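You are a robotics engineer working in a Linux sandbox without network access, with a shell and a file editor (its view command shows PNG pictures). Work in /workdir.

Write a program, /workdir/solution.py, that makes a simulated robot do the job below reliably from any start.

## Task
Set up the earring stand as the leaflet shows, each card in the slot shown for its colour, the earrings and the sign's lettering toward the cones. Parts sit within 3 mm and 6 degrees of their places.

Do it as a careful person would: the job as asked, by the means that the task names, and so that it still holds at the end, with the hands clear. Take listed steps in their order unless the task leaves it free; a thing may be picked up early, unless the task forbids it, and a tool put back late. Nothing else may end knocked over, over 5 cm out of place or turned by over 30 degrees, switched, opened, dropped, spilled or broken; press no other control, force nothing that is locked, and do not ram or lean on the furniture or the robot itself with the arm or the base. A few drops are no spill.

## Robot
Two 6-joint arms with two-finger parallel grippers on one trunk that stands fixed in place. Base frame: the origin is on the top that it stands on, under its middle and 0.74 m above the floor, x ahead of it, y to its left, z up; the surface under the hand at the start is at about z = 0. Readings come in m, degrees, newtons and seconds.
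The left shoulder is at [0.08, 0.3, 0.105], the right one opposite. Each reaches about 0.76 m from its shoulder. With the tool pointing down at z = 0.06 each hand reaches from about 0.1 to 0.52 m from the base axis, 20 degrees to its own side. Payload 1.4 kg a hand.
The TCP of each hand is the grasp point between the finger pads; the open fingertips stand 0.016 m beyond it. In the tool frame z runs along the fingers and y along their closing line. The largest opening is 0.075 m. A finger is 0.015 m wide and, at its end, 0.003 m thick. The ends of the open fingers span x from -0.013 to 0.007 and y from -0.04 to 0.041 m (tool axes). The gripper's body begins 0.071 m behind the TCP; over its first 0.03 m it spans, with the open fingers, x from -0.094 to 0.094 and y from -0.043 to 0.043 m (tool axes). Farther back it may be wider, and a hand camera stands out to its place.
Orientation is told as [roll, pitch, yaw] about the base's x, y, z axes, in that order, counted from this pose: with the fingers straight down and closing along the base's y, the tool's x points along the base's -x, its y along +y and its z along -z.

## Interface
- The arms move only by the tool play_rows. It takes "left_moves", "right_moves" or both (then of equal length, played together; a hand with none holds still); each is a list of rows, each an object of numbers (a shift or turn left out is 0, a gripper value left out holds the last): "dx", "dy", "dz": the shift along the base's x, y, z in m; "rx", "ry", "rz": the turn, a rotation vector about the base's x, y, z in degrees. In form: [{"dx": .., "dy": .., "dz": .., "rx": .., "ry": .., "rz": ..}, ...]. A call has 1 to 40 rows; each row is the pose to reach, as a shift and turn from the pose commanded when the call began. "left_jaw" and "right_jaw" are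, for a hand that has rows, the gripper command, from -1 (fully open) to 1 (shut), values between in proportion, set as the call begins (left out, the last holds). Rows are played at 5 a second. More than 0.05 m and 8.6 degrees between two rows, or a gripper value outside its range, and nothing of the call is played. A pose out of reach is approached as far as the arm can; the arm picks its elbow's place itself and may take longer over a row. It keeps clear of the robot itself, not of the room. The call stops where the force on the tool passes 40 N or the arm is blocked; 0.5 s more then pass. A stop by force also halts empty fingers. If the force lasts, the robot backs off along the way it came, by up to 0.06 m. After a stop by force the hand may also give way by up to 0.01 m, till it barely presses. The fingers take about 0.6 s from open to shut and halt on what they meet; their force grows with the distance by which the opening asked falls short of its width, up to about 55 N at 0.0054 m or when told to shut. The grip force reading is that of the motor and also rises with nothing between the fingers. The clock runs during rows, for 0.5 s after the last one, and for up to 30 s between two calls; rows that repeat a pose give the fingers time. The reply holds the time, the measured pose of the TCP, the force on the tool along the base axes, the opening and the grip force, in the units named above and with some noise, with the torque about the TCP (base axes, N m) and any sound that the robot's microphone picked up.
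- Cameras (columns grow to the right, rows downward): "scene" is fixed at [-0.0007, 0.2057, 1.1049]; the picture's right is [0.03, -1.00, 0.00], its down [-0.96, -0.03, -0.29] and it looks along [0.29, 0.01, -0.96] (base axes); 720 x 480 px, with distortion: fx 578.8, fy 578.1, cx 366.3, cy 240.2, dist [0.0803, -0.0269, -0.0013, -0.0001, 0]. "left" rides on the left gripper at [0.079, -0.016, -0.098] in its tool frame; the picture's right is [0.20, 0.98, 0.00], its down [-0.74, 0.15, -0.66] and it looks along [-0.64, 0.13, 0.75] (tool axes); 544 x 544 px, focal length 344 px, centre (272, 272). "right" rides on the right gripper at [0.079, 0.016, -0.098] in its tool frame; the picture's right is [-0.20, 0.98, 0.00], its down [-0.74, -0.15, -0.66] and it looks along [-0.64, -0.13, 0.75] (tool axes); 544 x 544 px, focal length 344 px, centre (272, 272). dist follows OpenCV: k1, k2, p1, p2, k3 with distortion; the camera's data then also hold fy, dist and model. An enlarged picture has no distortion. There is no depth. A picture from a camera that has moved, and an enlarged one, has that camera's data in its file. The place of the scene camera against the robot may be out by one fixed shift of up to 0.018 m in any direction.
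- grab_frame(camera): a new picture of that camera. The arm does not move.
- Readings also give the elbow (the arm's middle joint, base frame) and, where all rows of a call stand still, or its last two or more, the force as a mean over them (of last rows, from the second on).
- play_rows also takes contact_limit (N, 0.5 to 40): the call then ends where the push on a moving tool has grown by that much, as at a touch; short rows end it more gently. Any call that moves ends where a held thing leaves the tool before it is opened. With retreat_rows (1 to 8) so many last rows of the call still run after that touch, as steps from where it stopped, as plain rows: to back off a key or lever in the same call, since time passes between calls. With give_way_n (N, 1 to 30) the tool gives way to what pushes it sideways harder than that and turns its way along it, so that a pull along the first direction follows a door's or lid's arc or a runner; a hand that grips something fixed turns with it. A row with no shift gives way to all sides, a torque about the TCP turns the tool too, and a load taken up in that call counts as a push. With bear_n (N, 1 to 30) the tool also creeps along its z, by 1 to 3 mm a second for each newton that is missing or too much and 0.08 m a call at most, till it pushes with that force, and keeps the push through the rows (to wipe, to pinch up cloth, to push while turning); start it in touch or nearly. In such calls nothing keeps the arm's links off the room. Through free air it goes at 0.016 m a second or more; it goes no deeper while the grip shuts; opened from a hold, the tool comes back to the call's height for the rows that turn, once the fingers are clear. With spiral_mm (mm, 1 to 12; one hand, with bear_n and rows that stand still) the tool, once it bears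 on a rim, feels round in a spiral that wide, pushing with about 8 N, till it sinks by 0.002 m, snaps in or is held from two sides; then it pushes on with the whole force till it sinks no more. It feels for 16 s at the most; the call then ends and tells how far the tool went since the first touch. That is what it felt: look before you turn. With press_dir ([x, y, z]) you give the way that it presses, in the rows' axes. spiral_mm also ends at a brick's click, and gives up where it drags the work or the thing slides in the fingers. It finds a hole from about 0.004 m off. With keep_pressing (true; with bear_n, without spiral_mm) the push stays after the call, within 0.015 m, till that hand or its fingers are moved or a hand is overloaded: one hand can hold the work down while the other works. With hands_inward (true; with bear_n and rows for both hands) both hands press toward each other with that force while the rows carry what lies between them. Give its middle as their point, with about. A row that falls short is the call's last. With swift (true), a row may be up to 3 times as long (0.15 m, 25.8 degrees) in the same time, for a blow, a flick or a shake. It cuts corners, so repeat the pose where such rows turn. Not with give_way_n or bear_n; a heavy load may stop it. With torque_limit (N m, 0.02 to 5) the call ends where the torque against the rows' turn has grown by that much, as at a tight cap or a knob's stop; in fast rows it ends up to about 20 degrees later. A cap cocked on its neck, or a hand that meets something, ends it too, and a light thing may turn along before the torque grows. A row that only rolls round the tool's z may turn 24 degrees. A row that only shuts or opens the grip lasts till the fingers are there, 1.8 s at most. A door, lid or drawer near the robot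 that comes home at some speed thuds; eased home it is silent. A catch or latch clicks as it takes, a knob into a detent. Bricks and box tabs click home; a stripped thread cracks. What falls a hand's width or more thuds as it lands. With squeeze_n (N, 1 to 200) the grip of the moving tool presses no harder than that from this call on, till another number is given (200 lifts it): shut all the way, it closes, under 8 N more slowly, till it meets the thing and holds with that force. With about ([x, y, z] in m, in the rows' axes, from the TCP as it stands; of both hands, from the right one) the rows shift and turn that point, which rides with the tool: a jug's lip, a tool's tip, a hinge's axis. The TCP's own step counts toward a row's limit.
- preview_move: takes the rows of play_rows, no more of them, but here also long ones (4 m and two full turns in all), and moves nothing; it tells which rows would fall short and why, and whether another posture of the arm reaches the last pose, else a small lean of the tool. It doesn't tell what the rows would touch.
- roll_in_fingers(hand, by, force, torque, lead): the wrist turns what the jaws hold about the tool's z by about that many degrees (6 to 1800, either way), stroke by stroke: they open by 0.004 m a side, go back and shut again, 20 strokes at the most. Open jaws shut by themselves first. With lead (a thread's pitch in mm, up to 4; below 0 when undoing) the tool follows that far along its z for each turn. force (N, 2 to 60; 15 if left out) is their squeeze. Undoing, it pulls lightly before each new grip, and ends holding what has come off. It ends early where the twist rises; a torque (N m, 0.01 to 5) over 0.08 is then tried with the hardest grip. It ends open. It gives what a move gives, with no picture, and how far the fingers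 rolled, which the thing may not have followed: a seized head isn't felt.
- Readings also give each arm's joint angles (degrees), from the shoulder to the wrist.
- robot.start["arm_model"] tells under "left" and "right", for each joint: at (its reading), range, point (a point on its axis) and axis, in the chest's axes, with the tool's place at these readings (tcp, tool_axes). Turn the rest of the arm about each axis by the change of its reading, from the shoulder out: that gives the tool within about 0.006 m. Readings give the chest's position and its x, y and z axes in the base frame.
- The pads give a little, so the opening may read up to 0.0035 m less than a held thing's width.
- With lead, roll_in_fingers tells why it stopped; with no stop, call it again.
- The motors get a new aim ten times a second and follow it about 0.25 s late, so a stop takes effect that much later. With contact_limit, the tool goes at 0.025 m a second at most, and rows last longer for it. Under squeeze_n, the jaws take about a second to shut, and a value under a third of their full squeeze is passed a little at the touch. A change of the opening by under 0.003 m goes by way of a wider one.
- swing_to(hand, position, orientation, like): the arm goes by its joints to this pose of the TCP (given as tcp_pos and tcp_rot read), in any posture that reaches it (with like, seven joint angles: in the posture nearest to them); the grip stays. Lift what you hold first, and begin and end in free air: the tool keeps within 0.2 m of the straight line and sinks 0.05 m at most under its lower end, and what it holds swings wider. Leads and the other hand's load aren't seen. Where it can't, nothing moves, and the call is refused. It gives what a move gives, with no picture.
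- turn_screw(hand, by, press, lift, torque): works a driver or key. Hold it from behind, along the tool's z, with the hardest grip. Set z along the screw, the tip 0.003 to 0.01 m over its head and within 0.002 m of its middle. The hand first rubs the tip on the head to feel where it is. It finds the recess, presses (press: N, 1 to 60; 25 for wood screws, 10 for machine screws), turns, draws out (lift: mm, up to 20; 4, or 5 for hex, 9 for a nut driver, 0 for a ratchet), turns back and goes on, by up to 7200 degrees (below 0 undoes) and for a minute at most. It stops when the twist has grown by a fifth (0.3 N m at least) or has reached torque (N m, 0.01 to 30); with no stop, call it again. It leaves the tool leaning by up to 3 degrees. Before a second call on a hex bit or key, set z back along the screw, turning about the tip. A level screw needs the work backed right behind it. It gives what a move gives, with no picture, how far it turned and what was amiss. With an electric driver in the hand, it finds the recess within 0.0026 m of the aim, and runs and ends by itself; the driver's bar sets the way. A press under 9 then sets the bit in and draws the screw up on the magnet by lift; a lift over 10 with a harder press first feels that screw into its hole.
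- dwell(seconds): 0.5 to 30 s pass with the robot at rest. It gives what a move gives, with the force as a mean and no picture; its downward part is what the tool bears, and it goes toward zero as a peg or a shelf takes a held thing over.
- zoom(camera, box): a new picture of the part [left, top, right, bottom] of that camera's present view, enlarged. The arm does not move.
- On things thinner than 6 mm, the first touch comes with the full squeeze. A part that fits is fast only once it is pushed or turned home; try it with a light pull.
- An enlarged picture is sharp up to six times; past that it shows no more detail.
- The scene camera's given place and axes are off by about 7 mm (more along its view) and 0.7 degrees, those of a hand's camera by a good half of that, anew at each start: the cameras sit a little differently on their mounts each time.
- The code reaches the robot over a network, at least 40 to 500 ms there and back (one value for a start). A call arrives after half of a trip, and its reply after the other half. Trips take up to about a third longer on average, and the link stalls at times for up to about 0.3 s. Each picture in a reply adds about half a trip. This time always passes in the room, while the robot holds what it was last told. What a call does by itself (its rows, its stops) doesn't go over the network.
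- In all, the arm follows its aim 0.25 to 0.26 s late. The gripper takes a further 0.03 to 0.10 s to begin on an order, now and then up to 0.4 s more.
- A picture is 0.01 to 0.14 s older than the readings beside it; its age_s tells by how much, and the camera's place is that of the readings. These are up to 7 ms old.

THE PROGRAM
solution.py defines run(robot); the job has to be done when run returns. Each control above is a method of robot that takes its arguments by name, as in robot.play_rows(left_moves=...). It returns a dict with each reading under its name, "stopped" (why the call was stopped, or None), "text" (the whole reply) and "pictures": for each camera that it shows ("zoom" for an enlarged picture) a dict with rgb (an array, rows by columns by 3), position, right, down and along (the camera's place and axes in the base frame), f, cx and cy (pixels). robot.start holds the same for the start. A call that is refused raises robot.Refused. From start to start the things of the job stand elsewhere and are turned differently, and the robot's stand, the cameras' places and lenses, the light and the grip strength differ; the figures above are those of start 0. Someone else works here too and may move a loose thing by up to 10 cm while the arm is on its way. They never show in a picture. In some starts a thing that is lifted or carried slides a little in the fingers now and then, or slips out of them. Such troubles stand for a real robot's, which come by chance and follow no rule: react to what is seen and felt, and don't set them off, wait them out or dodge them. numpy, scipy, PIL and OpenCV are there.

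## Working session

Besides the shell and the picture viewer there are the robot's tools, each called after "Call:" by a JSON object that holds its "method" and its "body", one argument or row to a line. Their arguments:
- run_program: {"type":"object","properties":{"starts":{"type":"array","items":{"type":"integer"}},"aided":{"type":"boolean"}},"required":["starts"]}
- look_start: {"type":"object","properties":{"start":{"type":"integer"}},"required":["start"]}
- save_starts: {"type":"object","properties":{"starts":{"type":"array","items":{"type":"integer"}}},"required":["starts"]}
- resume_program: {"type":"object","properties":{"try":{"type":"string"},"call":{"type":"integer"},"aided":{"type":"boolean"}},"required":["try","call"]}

Start 0 reads:
time_s: 0.0
left_tcp_pos: [0.3962, 0.2968, 0.1139]
left_tcp_rot: [-0.2, 1.6, 0.0]
left_wrist_force: [1.1, 0.0, 0.7]
left_torque: [-0.02, 0.02, -0.01]
left_opening: 0.075
left_gripper_force: 0.0
left_joint angles: [0.4, 25.8, 0.0, 75.7, 80.1, 89.8, 0.4]
left_elbow: [0.1947, 0.2957, 0.3413]
right_tcp_pos: [0.398, -0.2969, 0.1208]
right_tcp_rot: [0.2, 1.7, 0.1]
right_wrist_force: [-0.2, 0.2, 0.4]
right_torque: [-0.03, -0.01, 0.04]
right_opening: 0.075
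right_gripper_force: 0.0
right_joint angles: [0.4, 26.4, 0.0, 73.2, 82.1, 89.8, 0.3]
right_elbow: [0.1951, -0.3, 0.3406]
chest position: [0.0, 0.0002, 0.1051]
chest axes: [[1.0, 0.0, 0.0], [0.0, 1.0, 0.0], [0.0, 0.0, 1.0]]
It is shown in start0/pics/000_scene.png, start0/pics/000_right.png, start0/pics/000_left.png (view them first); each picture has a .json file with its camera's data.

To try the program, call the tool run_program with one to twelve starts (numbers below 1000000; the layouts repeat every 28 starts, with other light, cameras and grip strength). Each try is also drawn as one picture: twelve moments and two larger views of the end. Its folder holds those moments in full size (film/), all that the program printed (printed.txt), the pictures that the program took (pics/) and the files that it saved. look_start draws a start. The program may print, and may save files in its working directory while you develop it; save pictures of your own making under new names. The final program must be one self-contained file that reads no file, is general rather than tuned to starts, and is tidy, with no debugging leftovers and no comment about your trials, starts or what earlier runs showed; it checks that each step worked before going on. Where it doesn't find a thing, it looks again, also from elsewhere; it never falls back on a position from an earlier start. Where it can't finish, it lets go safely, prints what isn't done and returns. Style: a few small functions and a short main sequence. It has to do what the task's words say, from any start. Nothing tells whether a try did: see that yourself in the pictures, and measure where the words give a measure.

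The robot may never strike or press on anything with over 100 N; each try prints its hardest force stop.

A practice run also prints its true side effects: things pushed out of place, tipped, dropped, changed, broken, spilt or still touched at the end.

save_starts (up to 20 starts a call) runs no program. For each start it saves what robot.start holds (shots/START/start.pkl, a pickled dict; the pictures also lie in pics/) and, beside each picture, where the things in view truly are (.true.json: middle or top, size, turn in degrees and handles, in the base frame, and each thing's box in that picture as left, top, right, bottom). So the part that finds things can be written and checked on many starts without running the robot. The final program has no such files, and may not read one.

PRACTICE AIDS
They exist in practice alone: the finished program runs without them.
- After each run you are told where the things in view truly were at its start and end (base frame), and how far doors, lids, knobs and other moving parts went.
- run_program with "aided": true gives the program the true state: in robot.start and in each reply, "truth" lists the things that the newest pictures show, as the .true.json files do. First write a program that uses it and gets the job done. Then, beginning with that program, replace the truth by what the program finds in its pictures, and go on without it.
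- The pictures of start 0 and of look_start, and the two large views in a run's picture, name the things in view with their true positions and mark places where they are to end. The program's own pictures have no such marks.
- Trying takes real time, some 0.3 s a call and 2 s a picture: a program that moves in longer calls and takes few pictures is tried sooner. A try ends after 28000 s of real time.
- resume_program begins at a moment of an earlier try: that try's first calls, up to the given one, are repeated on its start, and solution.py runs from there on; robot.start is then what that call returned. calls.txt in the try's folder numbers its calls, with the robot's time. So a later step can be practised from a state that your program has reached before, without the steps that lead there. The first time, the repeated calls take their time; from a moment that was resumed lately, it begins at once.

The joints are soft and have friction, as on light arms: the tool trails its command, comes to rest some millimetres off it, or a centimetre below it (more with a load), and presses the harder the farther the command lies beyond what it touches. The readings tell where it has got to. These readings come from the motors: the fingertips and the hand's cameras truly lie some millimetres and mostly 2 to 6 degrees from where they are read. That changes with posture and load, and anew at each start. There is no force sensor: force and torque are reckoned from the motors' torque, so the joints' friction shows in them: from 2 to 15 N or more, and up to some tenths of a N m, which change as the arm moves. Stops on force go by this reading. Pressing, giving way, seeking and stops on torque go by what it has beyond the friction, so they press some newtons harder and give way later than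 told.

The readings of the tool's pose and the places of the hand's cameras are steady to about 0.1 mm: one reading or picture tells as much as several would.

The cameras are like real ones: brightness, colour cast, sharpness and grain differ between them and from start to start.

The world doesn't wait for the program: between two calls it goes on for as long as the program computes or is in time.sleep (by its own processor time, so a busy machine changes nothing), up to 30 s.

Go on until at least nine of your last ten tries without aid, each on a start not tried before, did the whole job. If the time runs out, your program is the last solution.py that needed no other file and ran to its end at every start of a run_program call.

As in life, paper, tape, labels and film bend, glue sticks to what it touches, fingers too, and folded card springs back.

```bash
cd /workdir; ls -laR . | head -50; cat start0/pics/*.json; nproc; free -g; python3 -V; pip list 2>/dev/null
```

```text
.:
total 16
drwxr-xr-x  4 agent agent 4096 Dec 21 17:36 .
drwxr-xr-x 22 root  root  4096 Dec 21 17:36 ..
drwxr-xr-x  2 agent agent 4096 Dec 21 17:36 pics
drwxr-xr-x  3 agent agent 4096 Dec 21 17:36 start0

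./pics:
total 8
drwxr-xr-x 2 agent agent 4096 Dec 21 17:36 .
drwxr-xr-x 4 agent agent 4096 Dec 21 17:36 ..

./start0:
total 12
drwxr-xr-x 3 agent agent 4096 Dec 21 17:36 .
drwxr-xr-x 4 agent agent 4096 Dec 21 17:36 ..
drwxr-xr-x 2 agent agent 4096 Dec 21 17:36 pics

./start0/pics:
total 1144
drwxr-xr-x 2 agent agent   4096 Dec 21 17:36 .
drwxr-xr-x 3 agent agent   4096 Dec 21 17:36 ..
-rw-r--r-- 1 agent agent    198 Jan  1  1970 000_left.json
-rw-r--r-- 1 agent agent 342091 Jan  1  1970 000_left.png
-rw-r--r-- 1 agent agent    200 Jan  1  1970 000_right.json
-rw-r--r-- 1 agent agent 345535 Jan  1  1970 000_right.png
-rw-r--r-- 1 agent agent    278 Jan  1  1970 000_scene.json
-rw-r--r-- 1 agent agent 455346 Jan  1  1970 000_scene.png
{"position": [0.3204, 0.2806, 0.2137], "right": [-0.2026, 0.9793, 0.0014], "down": [0.7568, 0.1556, 0.6348], "along": [0.6214, 0.1297, -0.7726], "f": 343.6, "cx": 272.0, "cy": 272.0, "age_s": 0.049}{"position": [0.3216, -0.2803, 0.221], "right": [0.2022, 0.9794, -0.0028], "down": [0.7572, -0.1546, 0.6347], "along": [0.6212, -0.1305, -0.7728], "f": 343.6, "cx": 272.0, "cy": 272.0, "age_s": 0.052}{"position": [-0.0007, 0.2057, 1.1049], "right": [0.0261, -0.9997, 0.0], "down": [-0.9575, -0.025, -0.2874], "along": [0.2873, 0.0075, -0.9578], "f": 578.8, "cx": 366.3, "cy": 240.2, "fy": 578.1, "dist": [0.0803, -0.0269, -0.0013, -0.0001, 0], "model": "radial", "age_s": 0.057}2
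               total        used        free      shared  buff/cache   available
Mem:               3           0           3           0           0           3
Swap:              0           0           0
Python 3.13.15
```

View /workdir/start0/pics/000_scene.png

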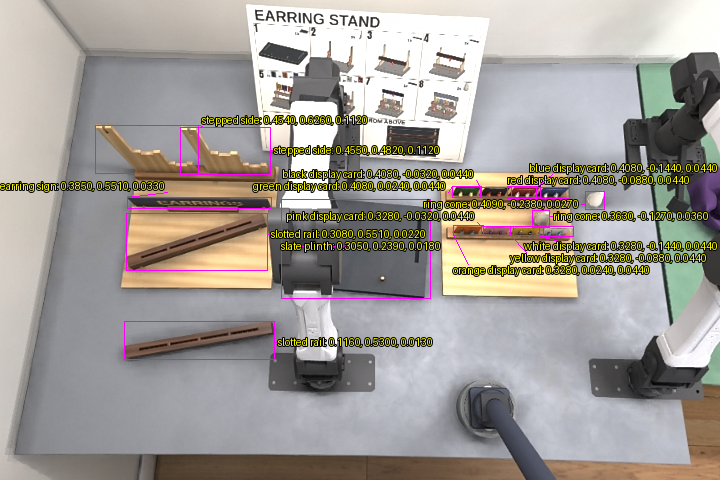

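View /workdir/start0/pics/000_right.png

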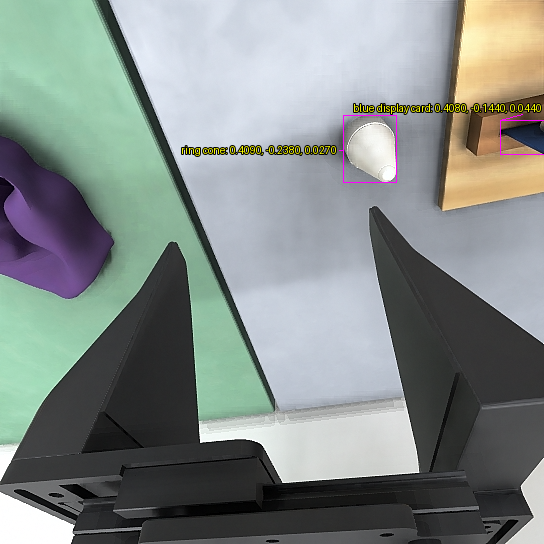

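View /workdir/start0/pics/000_left.png

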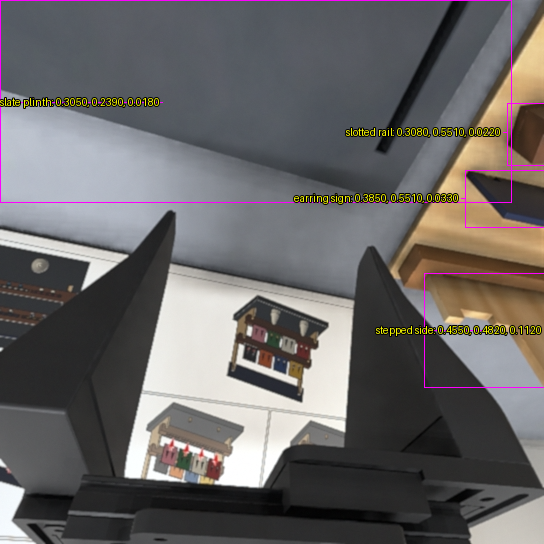

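Call:
{"method": "save_starts", "body": {
  "starts": [0,1,2,3,4,5,6,7,8,9,10,11,12,13,14,15,16,17,18,19]
}}

```text
shots/0: start.pkl, pics/000_scene.true.json, pics/000_right.true.json, pics/000_left.true.json
shots/1: start.pkl, pics/000_scene.true.json, pics/000_right.true.json, pics/000_left.true.json
shots/2: start.pkl, pics/000_scene.true.json, pics/000_right.true.json, pics/000_left.true.json
shots/3: start.pkl, pics/000_scene.true.json, pics/000_right.true.json, pics/000_left.true.json
shots/4: start.pkl, pics/000_scene.true.json, pics/000_right.true.json, pics/000_left.true.json
shots/5: start.pkl, pics/000_scene.true.json, pics/000_right.true.json, pics/000_left.true.json
shots/6: start.pkl, pics/000_scene.true.json, pics/000_right.true.json, pics/000_left.true.json
shots/7: start.pkl, pics/000_scene.true.json, pics/000_right.true.json, pics/000_left.true.json
shots/8: start.pkl, pics/000_scene.true.json, pics/000_right.true.json, pics/000_left.true.json
shots/9: start.pkl, pics/000_scene.true.json, pics/000_right.true.json, pics/000_left.true.json
shots/10: start.pkl, pics/000_scene.true.json, pics/000_right.true.json, pics/000_left.true.json
shots/11: start.pkl, pics/000_scene.true.json, pics/000_right.true.json, pics/000_left.true.json
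shots/12: start.pkl, pics/000_scene.true.json, pics/000_right.true.json, pics/000_left.true.json
shots/13: start.pkl, pics/000_scene.true.json, pics/000_right.true.json, pics/000_left.true.json
shots/14: start.pkl, pics/000_scene.true.json, pics/000_right.true.json, pics/000_left.true.json
shots/15: start.pkl, pics/000_scene.true.json, pics/000_right.true.json, pics/000_left.true.json
shots/16: start.pkl, pics/000_scene.true.json, pics/000_right.true.json, pics/000_left.true.json
shots/17: start.pkl, pics/000_scene.true.json, pics/000_right.true.json, pics/000_left.true.json
shots/18: start.pkl, pics/000_scene.true.json, pics/000_right.true.json, pics/000_left.true.json
shots/19: start.pkl, pics/000_scene.true.json, pics/000_right.true.json, pics/000_left.true.json
```

Call:
{"method": "save_starts", "body": {
  "starts": [20,21,22,23,24,25,26,27,28,29,30,31,32,33,34,35,36,37,38,39]
}}

```text
shots/20: start.pkl, pics/000_scene.true.json, pics/000_right.true.json, pics/000_left.true.json
shots/21: start.pkl, pics/000_scene.true.json, pics/000_right.true.json, pics/000_left.true.json
shots/22: start.pkl, pics/000_scene.true.json, pics/000_right.true.json, pics/000_left.true.json
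shots/23: start.pkl, pics/000_scene.true.json, pics/000_right.true.json, pics/000_left.true.json
shots/24: start.pkl, pics/000_scene.true.json, pics/000_right.true.json, pics/000_left.true.json
shots/25: start.pkl, pics/000_scene.true.json, pics/000_right.true.json, pics/000_left.true.json
shots/26: start.pkl, pics/000_scene.true.json, pics/000_right.true.json, pics/000_left.true.json
shots/27: start.pkl, pics/000_scene.true.json, pics/000_right.true.json, pics/000_left.true.json
shots/28: start.pkl, pics/000_scene.true.json, pics/000_right.true.json, pics/000_left.true.json
shots/29: start.pkl, pics/000_scene.true.json, pics/000_right.true.json, pics/000_left.true.json
shots/30: start.pkl, pics/000_scene.true.json, pics/000_right.true.json, pics/000_left.true.json
shots/31: start.pkl, pics/000_scene.true.json, pics/000_right.true.json, pics/000_left.true.json
shots/32: start.pkl, pics/000_scene.true.json, pics/000_right.true.json, pics/000_left.true.json
shots/33: start.pkl, pics/000_scene.true.json, pics/000_right.true.json, pics/000_left.true.json
shots/34: start.pkl, pics/000_scene.true.json, pics/000_right.true.json, pics/000_left.true.json
shots/35: start.pkl, pics/000_scene.true.json, pics/000_right.true.json, pics/000_left.true.json
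shots/36: start.pkl, pics/000_scene.true.json, pics/000_right.true.json, pics/000_left.true.json
shots/37: start.pkl, pics/000_scene.true.json, pics/000_right.true.json, pics/000_left.true.json
shots/38: start.pkl, pics/000_scene.true.json, pics/000_right.true.json, pics/000_left.true.json
shots/39: start.pkl, pics/000_scene.true.json, pics/000_right.true.json, pics/000_left.true.json
```

```bash
cd /workdir; ls shots/0 shots/0/pics; cat shots/0/pics/000_scene.true.json; echo; python3 -c "
import pickle
d=pickle.load(open('shots/0/start.pkl','rb'))
for k,v in d.items():
    if k=='pictures':
        for c,p in v.items(): print(c,{a:(b if a!='rgb' else b.shape) for a,b in p.items()})
    else: print(k,':',v)
"; python3 -c "
import numpy,scipy,cv2,PIL
print(numpy.__version__,scipy.__version__,cv2.__version__,PIL.__version__)"; python3 -c "import matplotlib"; python3 -c "import torch"; which gcc g++ cc; python3 -c "import numba"; python3 -c "import sklearn"; python3 -c "import mujoco"
```

```text
shots/0:
pics
start.pkl

shots/0/pics:
000_left.json
000_left.png
000_left.true.json
000_right.json
000_right.png
000_right.true.json
000_scene.json
000_scene.png
000_scene.true.json
{"time_s": 0.0, "things": [{"name": "slate plinth", "centre": [0.305, 0.239, 0.018], "size": [0.28, 0.184, 0.036], "yaw": -94.0, "tilt": 0, "foot_top_z": [0.0, 0.036], "box": [281, 199, 430, 298]}, {"name": "stepped side", "centre": [0.454, 0.626, 0.112], "size": [0.006, 0.122, 0.201], "yaw": 0.0, "tilt": 0, "foot_top_z": [0.011, 0.212], "box": [95, 125, 198, 173]}, {"name": "slotted rail", "centre": [0.116, 0.53, 0.013], "size": [0.27, 0.022, 0.026], "yaw": -80.0, "tilt": 0, "foot_top_z": [0.0, 0.026], "box": [124, 321, 274, 359]}, {"name": "ring cone", "centre": [0.363, -0.127, 0.036], "size": [0.028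, 0.027, 0.054], "yaw": -8.0, "tilt": 0, "foot_top_z": [0.009, 0.063], "box": [532, 210, 549, 227]}, {"name": "stepped side", "centre": [0.455, 0.482, 0.112], "size": [0.006, 0.122, 0.201], "yaw": 0.0, "tilt": 0, "foot_top_z": [0.011, 0.212], "box": [180, 127, 270, 174]}, {"name": "slotted rail", "centre": [0.308, 0.551, 0.022], "size": [0.27, 0.022, 0.026], "yaw": 110.0, "tilt": 0, "foot_top_z": [0.009, 0.035], "box": [126, 213, 267, 270]}, {"name": "ring cone", "centre": [0.409, -0.238, 0.027], "size": [0.028, 0.027, 0.054], "yaw": -119.0, "tilt": 0, "foot_top_z": [0.0, 0.054], "box": [585, 191, 604, 209]}, {"name": "red display card", "centre": [0.408, -0.088, 0.044], "size": [0.048, 0.009, 0.064], "yaw": -90.0, "tilt": 4, "foot_top_z": [0.012, 0.076], "box": [507, 186, 540, 198]}, {"name": "white display card", "centre": [0.328, -0.144, 0.044], "size": [0.048, 0.009, 0.064], "yaw": -90.0, "tilt": 4, "foot_top_z": [0.012, 0.076], "box": [539, 226, 573, 236]}, {"name": "green display card", "centre": [0.408, 0.024, 0.044], "size": [0.048, 0.009, 0.064], "yaw": -90.0, "tilt": 4, "foot_top_z": [0.012, 0.076], "box": [452, 186, 481, 197]}, {"name": "pink display card", "centre": [0.328, -0.032, 0.044], "size": [0.048, 0.009, 0.064], "yaw": -90.0, "tilt": 4, "foot_top_z": [0.012, 0.076], "box": [481, 226, 513, 235]}, {"name": "yellow display card", "centre": [0.328, -0.088, 0.044], "size": [0.048, 0.009, 0.064], "yaw": -90.0, "tilt": 4, "foot_top_z": [0.012, 0.076], "box": [510, 226, 543, 235]}, {"name": "blue display card", "centre": [0.408, -0.144, 0.044], "size": [0.048, 0.009, 0.064], "yaw": -90.0, "tilt": 4, "foot_top_z": [0.012, 0.076], "box": [536, 187, 569, 198]}, {"name": "orange display card", "centre": [0.328, 0.024, 0.044], "size": [0.048, 0.009, 0.064], "yaw":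 -90.0, "tilt": 4, "foot_top_z": [0.012, 0.076], "box": [453, 225, 483, 235]}, {"name": "black display card", "centre": [0.408, -0.032, 0.044], "size": [0.048, 0.009, 0.064], "yaw": -90.0, "tilt": 4, "foot_top_z": [0.012, 0.076], "box": [480, 187, 511, 197]}, {"name": "earring sign", "centre": [0.385, 0.551, 0.033], "size": [0.27, 0.004, 0.048], "yaw": -90.0, "tilt": 0, "foot_top_z": [0.009, 0.057], "box": [127, 197, 271, 208]}]}
stopped : None
text : time_s: 0.0
left_tcp_pos: [0.3962, 0.2968, 0.1139]
left_tcp_rot: [-0.2, 1.6, 0.0]
left_wrist_force: [1.1, 0.0, 0.7]
left_torque: [-0.02, 0.02, -0.01]
left_opening: 0.075
left_gripper_force: 0.0
left_joint angles: [0.4, 25.8, 0.0, 75.7, 80.1, 89.8, 0.4]
left_elbow: [0.1947, 0.2957, 0.3413]
right_tcp_pos: [0.398, -0.2969, 0.1208]
right_tcp_rot: [0.2, 1.7, 0.1]
right_wrist_force: [-0.2, 0.2, 0.4]
right_torque: [-0.03, -0.01, 0.04]
right_opening: 0.075
right_gripper_force: 0.0
right_joint angles: [0.4, 26.4, 0.0, 73.2, 82.1, 89.8, 0.3]
right_elbow: [0.1951, -0.3, 0.3406]
chest position: [0.0, 0.0002, 0.1051]
chest axes: [[1.0, 0.0, 0.0], [0.0, 1.0, 0.0], [0.0, 0.0, 1.0]]
time_s : 0.0
left_tcp_pos : [0.3962, 0.2968, 0.1139]
left_tcp_rot : [-0.2, 1.6, 0.0]
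left_wrist_force : [1.1, 0.0, 0.7]
left_torque : [-0.02, 0.02, -0.01]
left_opening : 0.075
left_gripper_force : 0.0
left_joint angles : [0.4, 25.8, 0.0, 75.7, 80.1, 89.8, 0.4]
left_elbow : [0.1947, 0.2957, 0.3413]
right_tcp_pos : [0.398, -0.2969, 0.1208]
right_tcp_rot : [0.2, 1.7, 0.1]
right_wrist_force : [-0.2, 0.2, 0.4]
right_torque : [-0.03, -0.01, 0.04]
right_opening : 0.075
right_gripper_force : 0.0
right_joint angles : [0.4, 26.4, 0.0, 73.2, 82.1, 89.8, 0.3]
right_elbow : [0.1951, -0.3, 0.3406]
chest position : [0.0, 0.0002, 0.1051]
chest axes : [[1.0, 0.0, 0.0], [0.0, 1.0, 0.0], [0.0, 0.0, 1.0]]
scene {'position': array([-7.0000e-04,  2.0570e-01,  1.1049e+00]), 'right': array([ 0.0261, -0.9997,  0.    ]), 'down': array([-0.9575, -0.025 , -0.2874]), 'along': array([ 0.2873,  0.0075, -0.9578]), 'f': 578.8, 'cx': 366.3, 'cy': 240.2, 'fy': 578.1, 'dist': array([ 0.0803, -0.0269, -0.0013, -0.0001,  0.    ]), 'model': 'radial', 'age_s': 0.057, 'rgb': (480, 720, 3)}
right {'position': array([ 0.3216, -0.2803,  0.221 ]), 'right': array([ 0.2022,  0.9794, -0.0028]), 'down': array([ 0.7572, -0.1546,  0.6347]), 'along': array([ 0.6212, -0.1305, -0.7728]), 'f': 343.6, 'cx': 272.0, 'cy': 272.0, 'age_s': 0.052, 'rgb': (544, 544, 3)}
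left {'position': array([0.3204, 0.2806, 0.2137]), 'right': array([-0.2026,  0.9793,  0.0014]), 'down': array([0.7568, 0.1556, 0.6348]), 'along': array([ 0.6214,  0.1297, -0.7726]), 'f': 343.6, 'cx': 272.0, 'cy': 272.0, 'age_s': 0.049, 'rgb': (544, 544, 3)}
arm_model : {'left': {'at': [0.37, 25.81, 0.0, 75.68, 80.14, 89.76, 0.38], 'range': [[-148.0, 173.0], [-88.0, 118.0], [0.0, 0.0], [2.0, 175.0], [-88.0, 88.0], [2.0, 178.0], [-118.0, 118.0]], 'point': [[0.06, 0.3, -0.0409], [0.08, 0.2998, 0.0], [0.08, 0.2998, 0.0], [0.1949, 0.2991, 0.2377], [0.447, 0.2975, 0.2477], [0.4844, 0.2972, 0.1726], [0.4439, 0.2974, 0.1385]], 'axis': [[0.0, 0.0, -1.0], [0.0065, 1.0, 0.0], [0.0, 0.0, 0.0], [0.0065, 1.0, 0.0], [0.0065, 1.0, 0.0], [0.9996, -0.0065, -0.0284], [0.0285, 0.004, 0.9996]], 'slides': [False, False, False, False, False, False, False], 'tcp': [0.3962, 0.2968, 0.0088], 'tool_axes': [[-0.9996, -0.0001, 0.0285], [-0.0003, 1.0, -0.004], [-0.0285, -0.004, -0.9996]]}, 'right': {'at': [0.39, 26.37, 0.0, 73.23, 82.06, 89.8, 0.31], 'range': [[-148.0, 173.0], [-88.0, 118.0], [0.0, 0.0], [2.0, 175.0], [-88.0, 88.0], [2.0, 178.0], [-118.0, 118.0]], 'point': [[0.06, -0.3, -0.0409], [0.08, -0.2998, 0.0], [0.08, -0.2998, 0.0], [0.1973, -0.299, 0.2366], [0.4488, -0.2973, 0.2549], [0.4862, -0.2971, 0.1797], [0.4457, -0.2972, 0.1456]], 'axis': [[0.0, 0.0, 1.0], [-0.0068, 1.0, 0.0], [0.0, 0.0, 0.0], [-0.0068, 1.0, 0.0], [-0.0068, 1.0, 0.0], [-0.9996, -0.0068, 0.029], [-0.029, 0.0034, -0.9996]], 'slides': [False, False, False, False, False, False, False], 'tcp': [0.3979, -0.2969, 0.0159], 'tool_axes': [[-0.9996, -0.0014, 0.029], [-0.0013, 1.0, 0.0034], [-0.029, 0.0034, -0.9996]]}}
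2.3.5 1.16.1 4.12.0 12.3.0Traceback (most recent call last):
  File "<string>", line 1, in <module>
    import matplotlib
ModuleNotFoundError: No module named 'matplotlib'
Traceback (most recent call last):
  File "<string>", line 1, in <module>
    import torch
ModuleNotFoundError: No module named 'torch'
which: no gcc in (/usr/local/sbin:/usr/local/bin:/usr/sbin:/usr/bin:/sbin:/bin)
which: no g++ in (/usr/local/sbin:/usr/local/bin:/usr/sbin:/usr/bin:/sbin:/bin)
which: no cc in (/usr/local/sbin:/usr/local/bin:/usr/sbin:/usr/bin:/sbin:/bin)
Traceback (most recent call last):
  File "<string>", line 1, in <module>
    import numba
ModuleNotFoundError: No module named 'numba'
Traceback (most recent call last):
  File "<string>", line 1, in <module>
    import sklearn
ModuleNotFoundError: No module named 'sklearn'
```

View /workdir/shots/0/pics/000_scene.png

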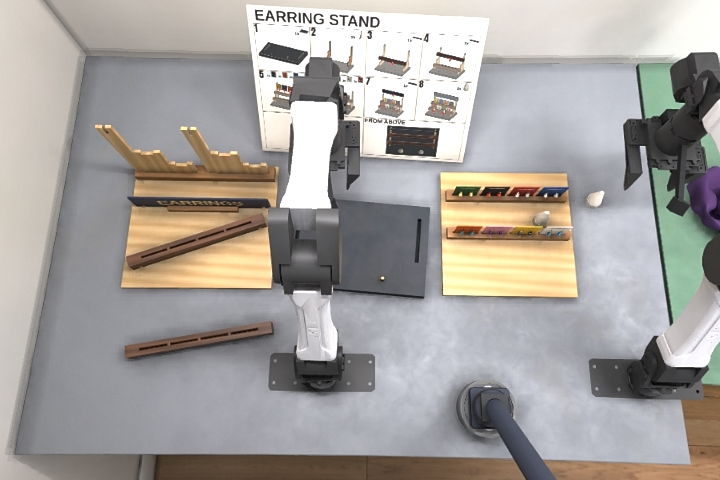

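```bash
cd /workdir; mkdir -p v; cat > mont.py <<'E'
import cv2,sys,numpy as np
def mont(files,cols,out,scale=1.0,labels=None):
    ims=[cv2.imread(f) if isinstance(f,str) else f for f in files]
    ims=[cv2.resize(i,None,fx=scale,fy=scale,interpolation=cv2.INTER_AREA if scale<1 else cv2.INTER_CUBIC) for i in ims]
    h=max(i.shape[0] for i in ims);w=max(i.shape[1] for i in ims)
    rows=(len(ims)+cols-1)//cols
    M=np.zeros((rows*h,cols*w,3),np.uint8)
    for k,i in enumerate(ims):
        i=i.copy()
        if labels: cv2.putText(i,str(labels[k]),(4,16),0,0.55,(0,0,255),2)
        M[k//cols*h:k//cols*h+i.shape[0],k%cols*w:k%cols*w+i.shape[1]]=i
    cv2.imwrite(out,M)
E
python3 -c "
from mont import *
for j in range(3):
    r=range(1+j*9,10+j*9)
    mont([f'shots/{s}/pics/000_scene.png' for s in r],3,f'v/m{j}.png',0.85,list(r))
"
python3 - <<'E'
import json
for s in range(30):
    t=json.load(open(f'/workdir/shots/{s}/pics/000_scene.true.json'))['things']
    o=[]
    for n in ['slate plinth','stepped side','slotted rail','ring cone','earring sign']:
        o.append(n[:9]+' '+' '.join('(%.3f %.3f %.3f %d)'%(*x['centre'],x['yaw']) for x in t if x['name']==n))
    print(s,' '.join(o), [x['name'] for x in t if x['name'] not in ['slate plinth','stepped side','slotted rail','ring cone','earring sign'] and 'card' not in x['name']])
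E
```

```text
0 slate pli (0.305 0.239 0.018 -94) stepped s (0.454 0.626 0.112 0) (0.455 0.482 0.112 0) slotted r (0.116 0.530 0.013 -80) (0.308 0.551 0.022 110) ring cone (0.363 -0.127 0.036 -8) (0.409 -0.238 0.027 -119) earring s (0.385 0.551 0.033 -90) []
1 slate pli (0.287 0.054 0.018 -90) stepped s (0.447 0.430 0.112 0) (0.447 0.286 0.112 0) slotted r (0.575 0.404 0.013 71) (0.137 0.143 0.013 -93) ring cone (0.285 -0.298 0.036 -60) (0.458 -0.034 0.027 -171) earring s (0.377 0.355 0.033 -90) []
2 slate pli (0.282 0.216 0.018 18) stepped s (0.452 0.616 0.112 -4) (0.442 0.472 0.112 -4) slotted r (0.284 0.581 0.022 84) (0.242 0.556 0.022 -94) ring cone (0.144 -0.158 0.010 54) (0.134 -0.015 0.027 54) earring s (0.377 0.546 0.033 -94) []
3 slate pli (0.338 0.247 0.018 12) stepped s (0.450 0.620 0.112 0) (0.450 0.476 0.112 0) slotted r (0.327 0.574 0.022 -93) (0.159 0.469 0.019 -3) ring cone (0.277 -0.271 0.011 -79) (0.393 -0.218 0.027 -144) earring s (0.380 0.545 0.033 -90) []
4 slate pli (0.332 0.171 0.018 -166) stepped s (0.400 0.571 0.112 7) (0.419 0.428 0.112 7) slotted r (0.495 0.529 0.013 -82) (0.198 0.532 0.022 -117) ring cone (0.223 -0.166 0.036 19) (0.276 0.003 0.027 11) earring s (0.340 0.488 0.033 -83) []
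5 slate pli (0.266 0.140 0.018 6) stepped s (0.445 0.527 0.112 -4) (0.436 0.383 0.112 -4) slotted r (0.412 0.573 0.022 -91) (0.182 0.512 0.013 -95) ring cone (0.467 0.121 0.027 -112) (0.458 -0.335 0.027 166) earring s (0.370 0.456 0.033 -94) []
6 slate pli (0.239 0.047 0.018 -175) stepped s (0.447 0.430 0.112 0) (0.447 0.286 0.112 0) slotted r (0.309 0.355 0.022 -90) (0.241 0.355 0.022 -90) ring cone (0.456 -0.339 0.036 25) (0.577 -0.220 0.027 -103) earring s (0.377 0.355 0.033 -90) []
7 slate pli (0.234 0.039 0.018 -150) stepped s (0.447 0.430 0.112 0) (0.447 0.286 0.112 0) slotted r (0.309 0.355 0.022 -90) (0.192 0.387 0.020 -108) ring cone (0.370 -0.371 0.036 52) (0.471 0.042 0.027 145) earring s (0.377 0.355 0.033 -90) []
8 slate pli (0.340 0.235 0.018 180) stepped s (0.446 0.656 0.112 2) (0.450 0.512 0.112 2) slotted r (0.122 0.527 0.013 95) (0.281 0.554 0.022 -60) ring cone (0.167 -0.056 0.027 1) (0.368 -0.130 0.036 56) earring s (0.378 0.579 0.033 -88) []
9 slate pli (0.294 0.043 0.018 -92) stepped s (0.447 0.430 0.112 0) (0.447 0.286 0.112 0) slotted r (0.309 0.355 0.022 -90) (0.192 0.347 0.019 79) ring cone (0.155 -0.084 0.027 11) (0.461 -0.146 0.036 123) earring s (0.377 0.355 0.033 -90) []
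10 slate pli (0.344 0.003 0.018 -5) stepped s (0.444 0.437 0.112 -1) (0.441 0.293 0.112 -1) slotted r (0.557 0.410 0.013 97) (0.256 0.292 0.022 65) ring cone (0.257 -0.288 0.036 -132) (0.524 -0.265 0.027 -86) earring s (0.372 0.363 0.033 -91) []
11 slate pli (0.290 0.198 0.018 -162) stepped s (0.412 0.570 0.112 -3) (0.404 0.427 0.112 -3) slotted r (0.294 0.615 0.022 -95) (0.046 0.517 0.013 -104) ring cone (0.287 -0.284 0.027 88) (0.173 0.000 0.036 70) earring s (0.338 0.499 0.033 -93) []
12 slate pli (0.302 0.131 0.018 -93) stepped s (0.438 0.518 0.112 1) (0.441 0.374 0.112 1) slotted r (0.301 0.440 0.022 -89) (0.183 0.488 0.020 -63) ring cone (0.140 0.124 0.027 -93) (0.484 -0.063 0.027 59) earring s (0.369 0.441 0.033 -89) []
13 slate pli (0.304 0.240 0.018 -90) stepped s (0.451 0.635 0.112 1) (0.454 0.491 0.112 1) slotted r (0.607 0.607 0.013 82) (0.154 0.462 0.019 -160) ring cone (0.137 0.170 0.027 31) (0.438 0.101 0.027 31) earring s (0.383 0.559 0.033 -89) []
14 slate pli (0.319 0.054 0.018 -90) stepped s (0.447 0.430 0.112 0) (0.447 0.286 0.112 0) slotted r (0.238 0.400 0.022 -84) (0.148 0.296 0.013 86) ring cone (0.160 -0.152 0.027 93) (0.516 -0.186 0.010 -111) earring s (0.377 0.355 0.033 -90) []
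15 slate pli (0.306 0.082 0.018 10) stepped s (0.464 0.457 0.112 -6) (0.451 0.314 0.112 -6) slotted r (0.315 0.506 0.022 -98) (0.252 0.402 0.022 -96) ring cone (0.547 -0.156 0.011 110) (0.114 -0.139 0.027 113) earring s (0.387 0.389 0.033 -96) []
16 slate pli (0.251 -0.079 0.018 20) stepped s (0.440 0.339 0.112 1) (0.442 0.195 0.112 1) slotted r (0.303 0.262 0.022 -89) (0.216 0.298 0.022 -73) ring cone (0.154 -0.435 0.027 -100) (0.543 -0.421 0.027 -124) earring s (0.371 0.263 0.033 -89) []
17 slate pli (0.284 0.203 0.018 173) stepped s (0.447 0.630 0.112 0) (0.447 0.486 0.112 0) slotted r (0.309 0.555 0.022 -90) (0.142 0.546 0.019 -161) ring cone (0.598 -0.172 0.027 -12) (0.144 -0.053 0.027 158) earring s (0.377 0.555 0.033 -90) []
18 slate pli (0.328 0.137 0.018 -97) stepped s (0.445 0.542 0.112 -5) (0.433 0.399 0.112 -5) slotted r (0.301 0.479 0.022 -95) (0.237 0.541 0.022 83) ring cone (0.090 -0.169 0.027 -112) (0.272 -0.160 0.036 -75) earring s (0.369 0.473 0.033 -95) []
19 slate pli (0.304 0.240 0.018 -90) stepped s (0.447 0.630 0.112 0) (0.447 0.486 0.112 0) slotted r (0.309 0.555 0.022 -90) (0.151 0.471 0.019 32) ring cone (0.462 -0.139 0.036 97) (0.168 0.123 0.027 -53) earring s (0.377 0.555 0.033 -90) []
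20 slate pli (0.339 0.293 0.018 -179) stepped s (0.447 0.630 0.112 0) (0.447 0.486 0.112 0) slotted r (0.284 0.540 0.022 -88) (0.134 0.487 0.013 96) ring cone (0.127 -0.117 0.027 152) (0.429 0.164 0.027 61) earring s (0.377 0.555 0.033 -90) []
21 slate pli (0.247 0.050 0.018 21) stepped s (0.447 0.430 0.112 0) (0.447 0.286 0.112 0) slotted r (0.309 0.355 0.022 -90) (0.211 0.426 0.022 -75) ring cone (0.290 -0.205 0.036 134) (0.273 -0.276 0.036 -77) earring s (0.377 0.355 0.033 -90) []
22 slate pli (0.236 -0.057 0.018 84) stepped s (0.450 0.333 0.112 -3) (0.442 0.189 0.112 -3) slotted r (0.318 0.371 0.022 -108) (0.186 0.303 0.019 75) ring cone (0.408 -0.048 0.027 56) (0.142 -0.451 0.027 37) earring s (0.376 0.261 0.033 -93) []
23 slate pli (0.337 0.138 0.018 146) stepped s (0.448 0.541 0.112 1) (0.450 0.397 0.112 1) slotted r (0.326 0.481 0.022 -98) (0.229 0.495 0.022 -99) ring cone (0.460 -0.328 0.027 150) earring s (0.379 0.465 0.033 -89) []
24 slate pli (0.291 0.247 0.018 -91) stepped s (0.459 0.641 0.112 -1) (0.456 0.497 0.112 -1) slotted r (0.063 0.493 0.013 114) (0.251 0.571 0.022 -91) ring cone (0.225 -0.011 0.036 54) (0.276 -0.026 0.036 -110) earring s (0.387 0.567 0.033 -91) []
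25 slate pli (0.348 0.078 0.018 172) stepped s (0.447 0.430 0.112 0) (0.447 0.286 0.112 0) slotted r (0.560 0.427 0.013 -89) (0.315 0.430 0.022 75) ring cone (0.421 -0.090 0.027 35) (0.215 -0.143 0.036 163) earring s (0.377 0.355 0.033 -90) []
26 slate pli (0.262 0.116 0.018 -18) stepped s (0.447 0.534 0.112 0) (0.448 0.390 0.112 0) slotted r (0.538 0.547 0.013 86) (0.280 0.402 0.022 -79) ring cone (0.273 -0.161 0.036 -127) (0.284 -0.235 0.036 16) earring s (0.378 0.459 0.033 -90) []
27 slate pli (0.298 0.230 0.018 -92) stepped s (0.394 0.682 0.112 16) (0.433 0.543 0.112 16) slotted r (0.281 0.572 0.022 -74) (0.124 0.543 0.019 43) ring cone (0.248 -0.161 0.036 -177) (0.134 -0.146 0.027 -53) earring s (0.347 0.590 0.033 -74) []
28 slate pli (0.305 0.239 0.018 -94) stepped s (0.454 0.626 0.112 0) (0.455 0.482 0.112 0) slotted r (0.116 0.530 0.013 -80) (0.308 0.551 0.022 110) ring cone (0.363 -0.127 0.036 -8) (0.409 -0.238 0.027 -119) earring s (0.385 0.551 0.033 -90) []
29 slate pli (0.287 0.054 0.018 -90) stepped s (0.447 0.430 0.112 0) (0.447 0.286 0.112 0) slotted r (0.575 0.404 0.013 71) (0.137 0.143 0.013 -93) ring cone (0.285 -0.298 0.036 -60) (0.458 -0.034 0.027 -171) earring s (0.377 0.355 0.033 -90) []
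```

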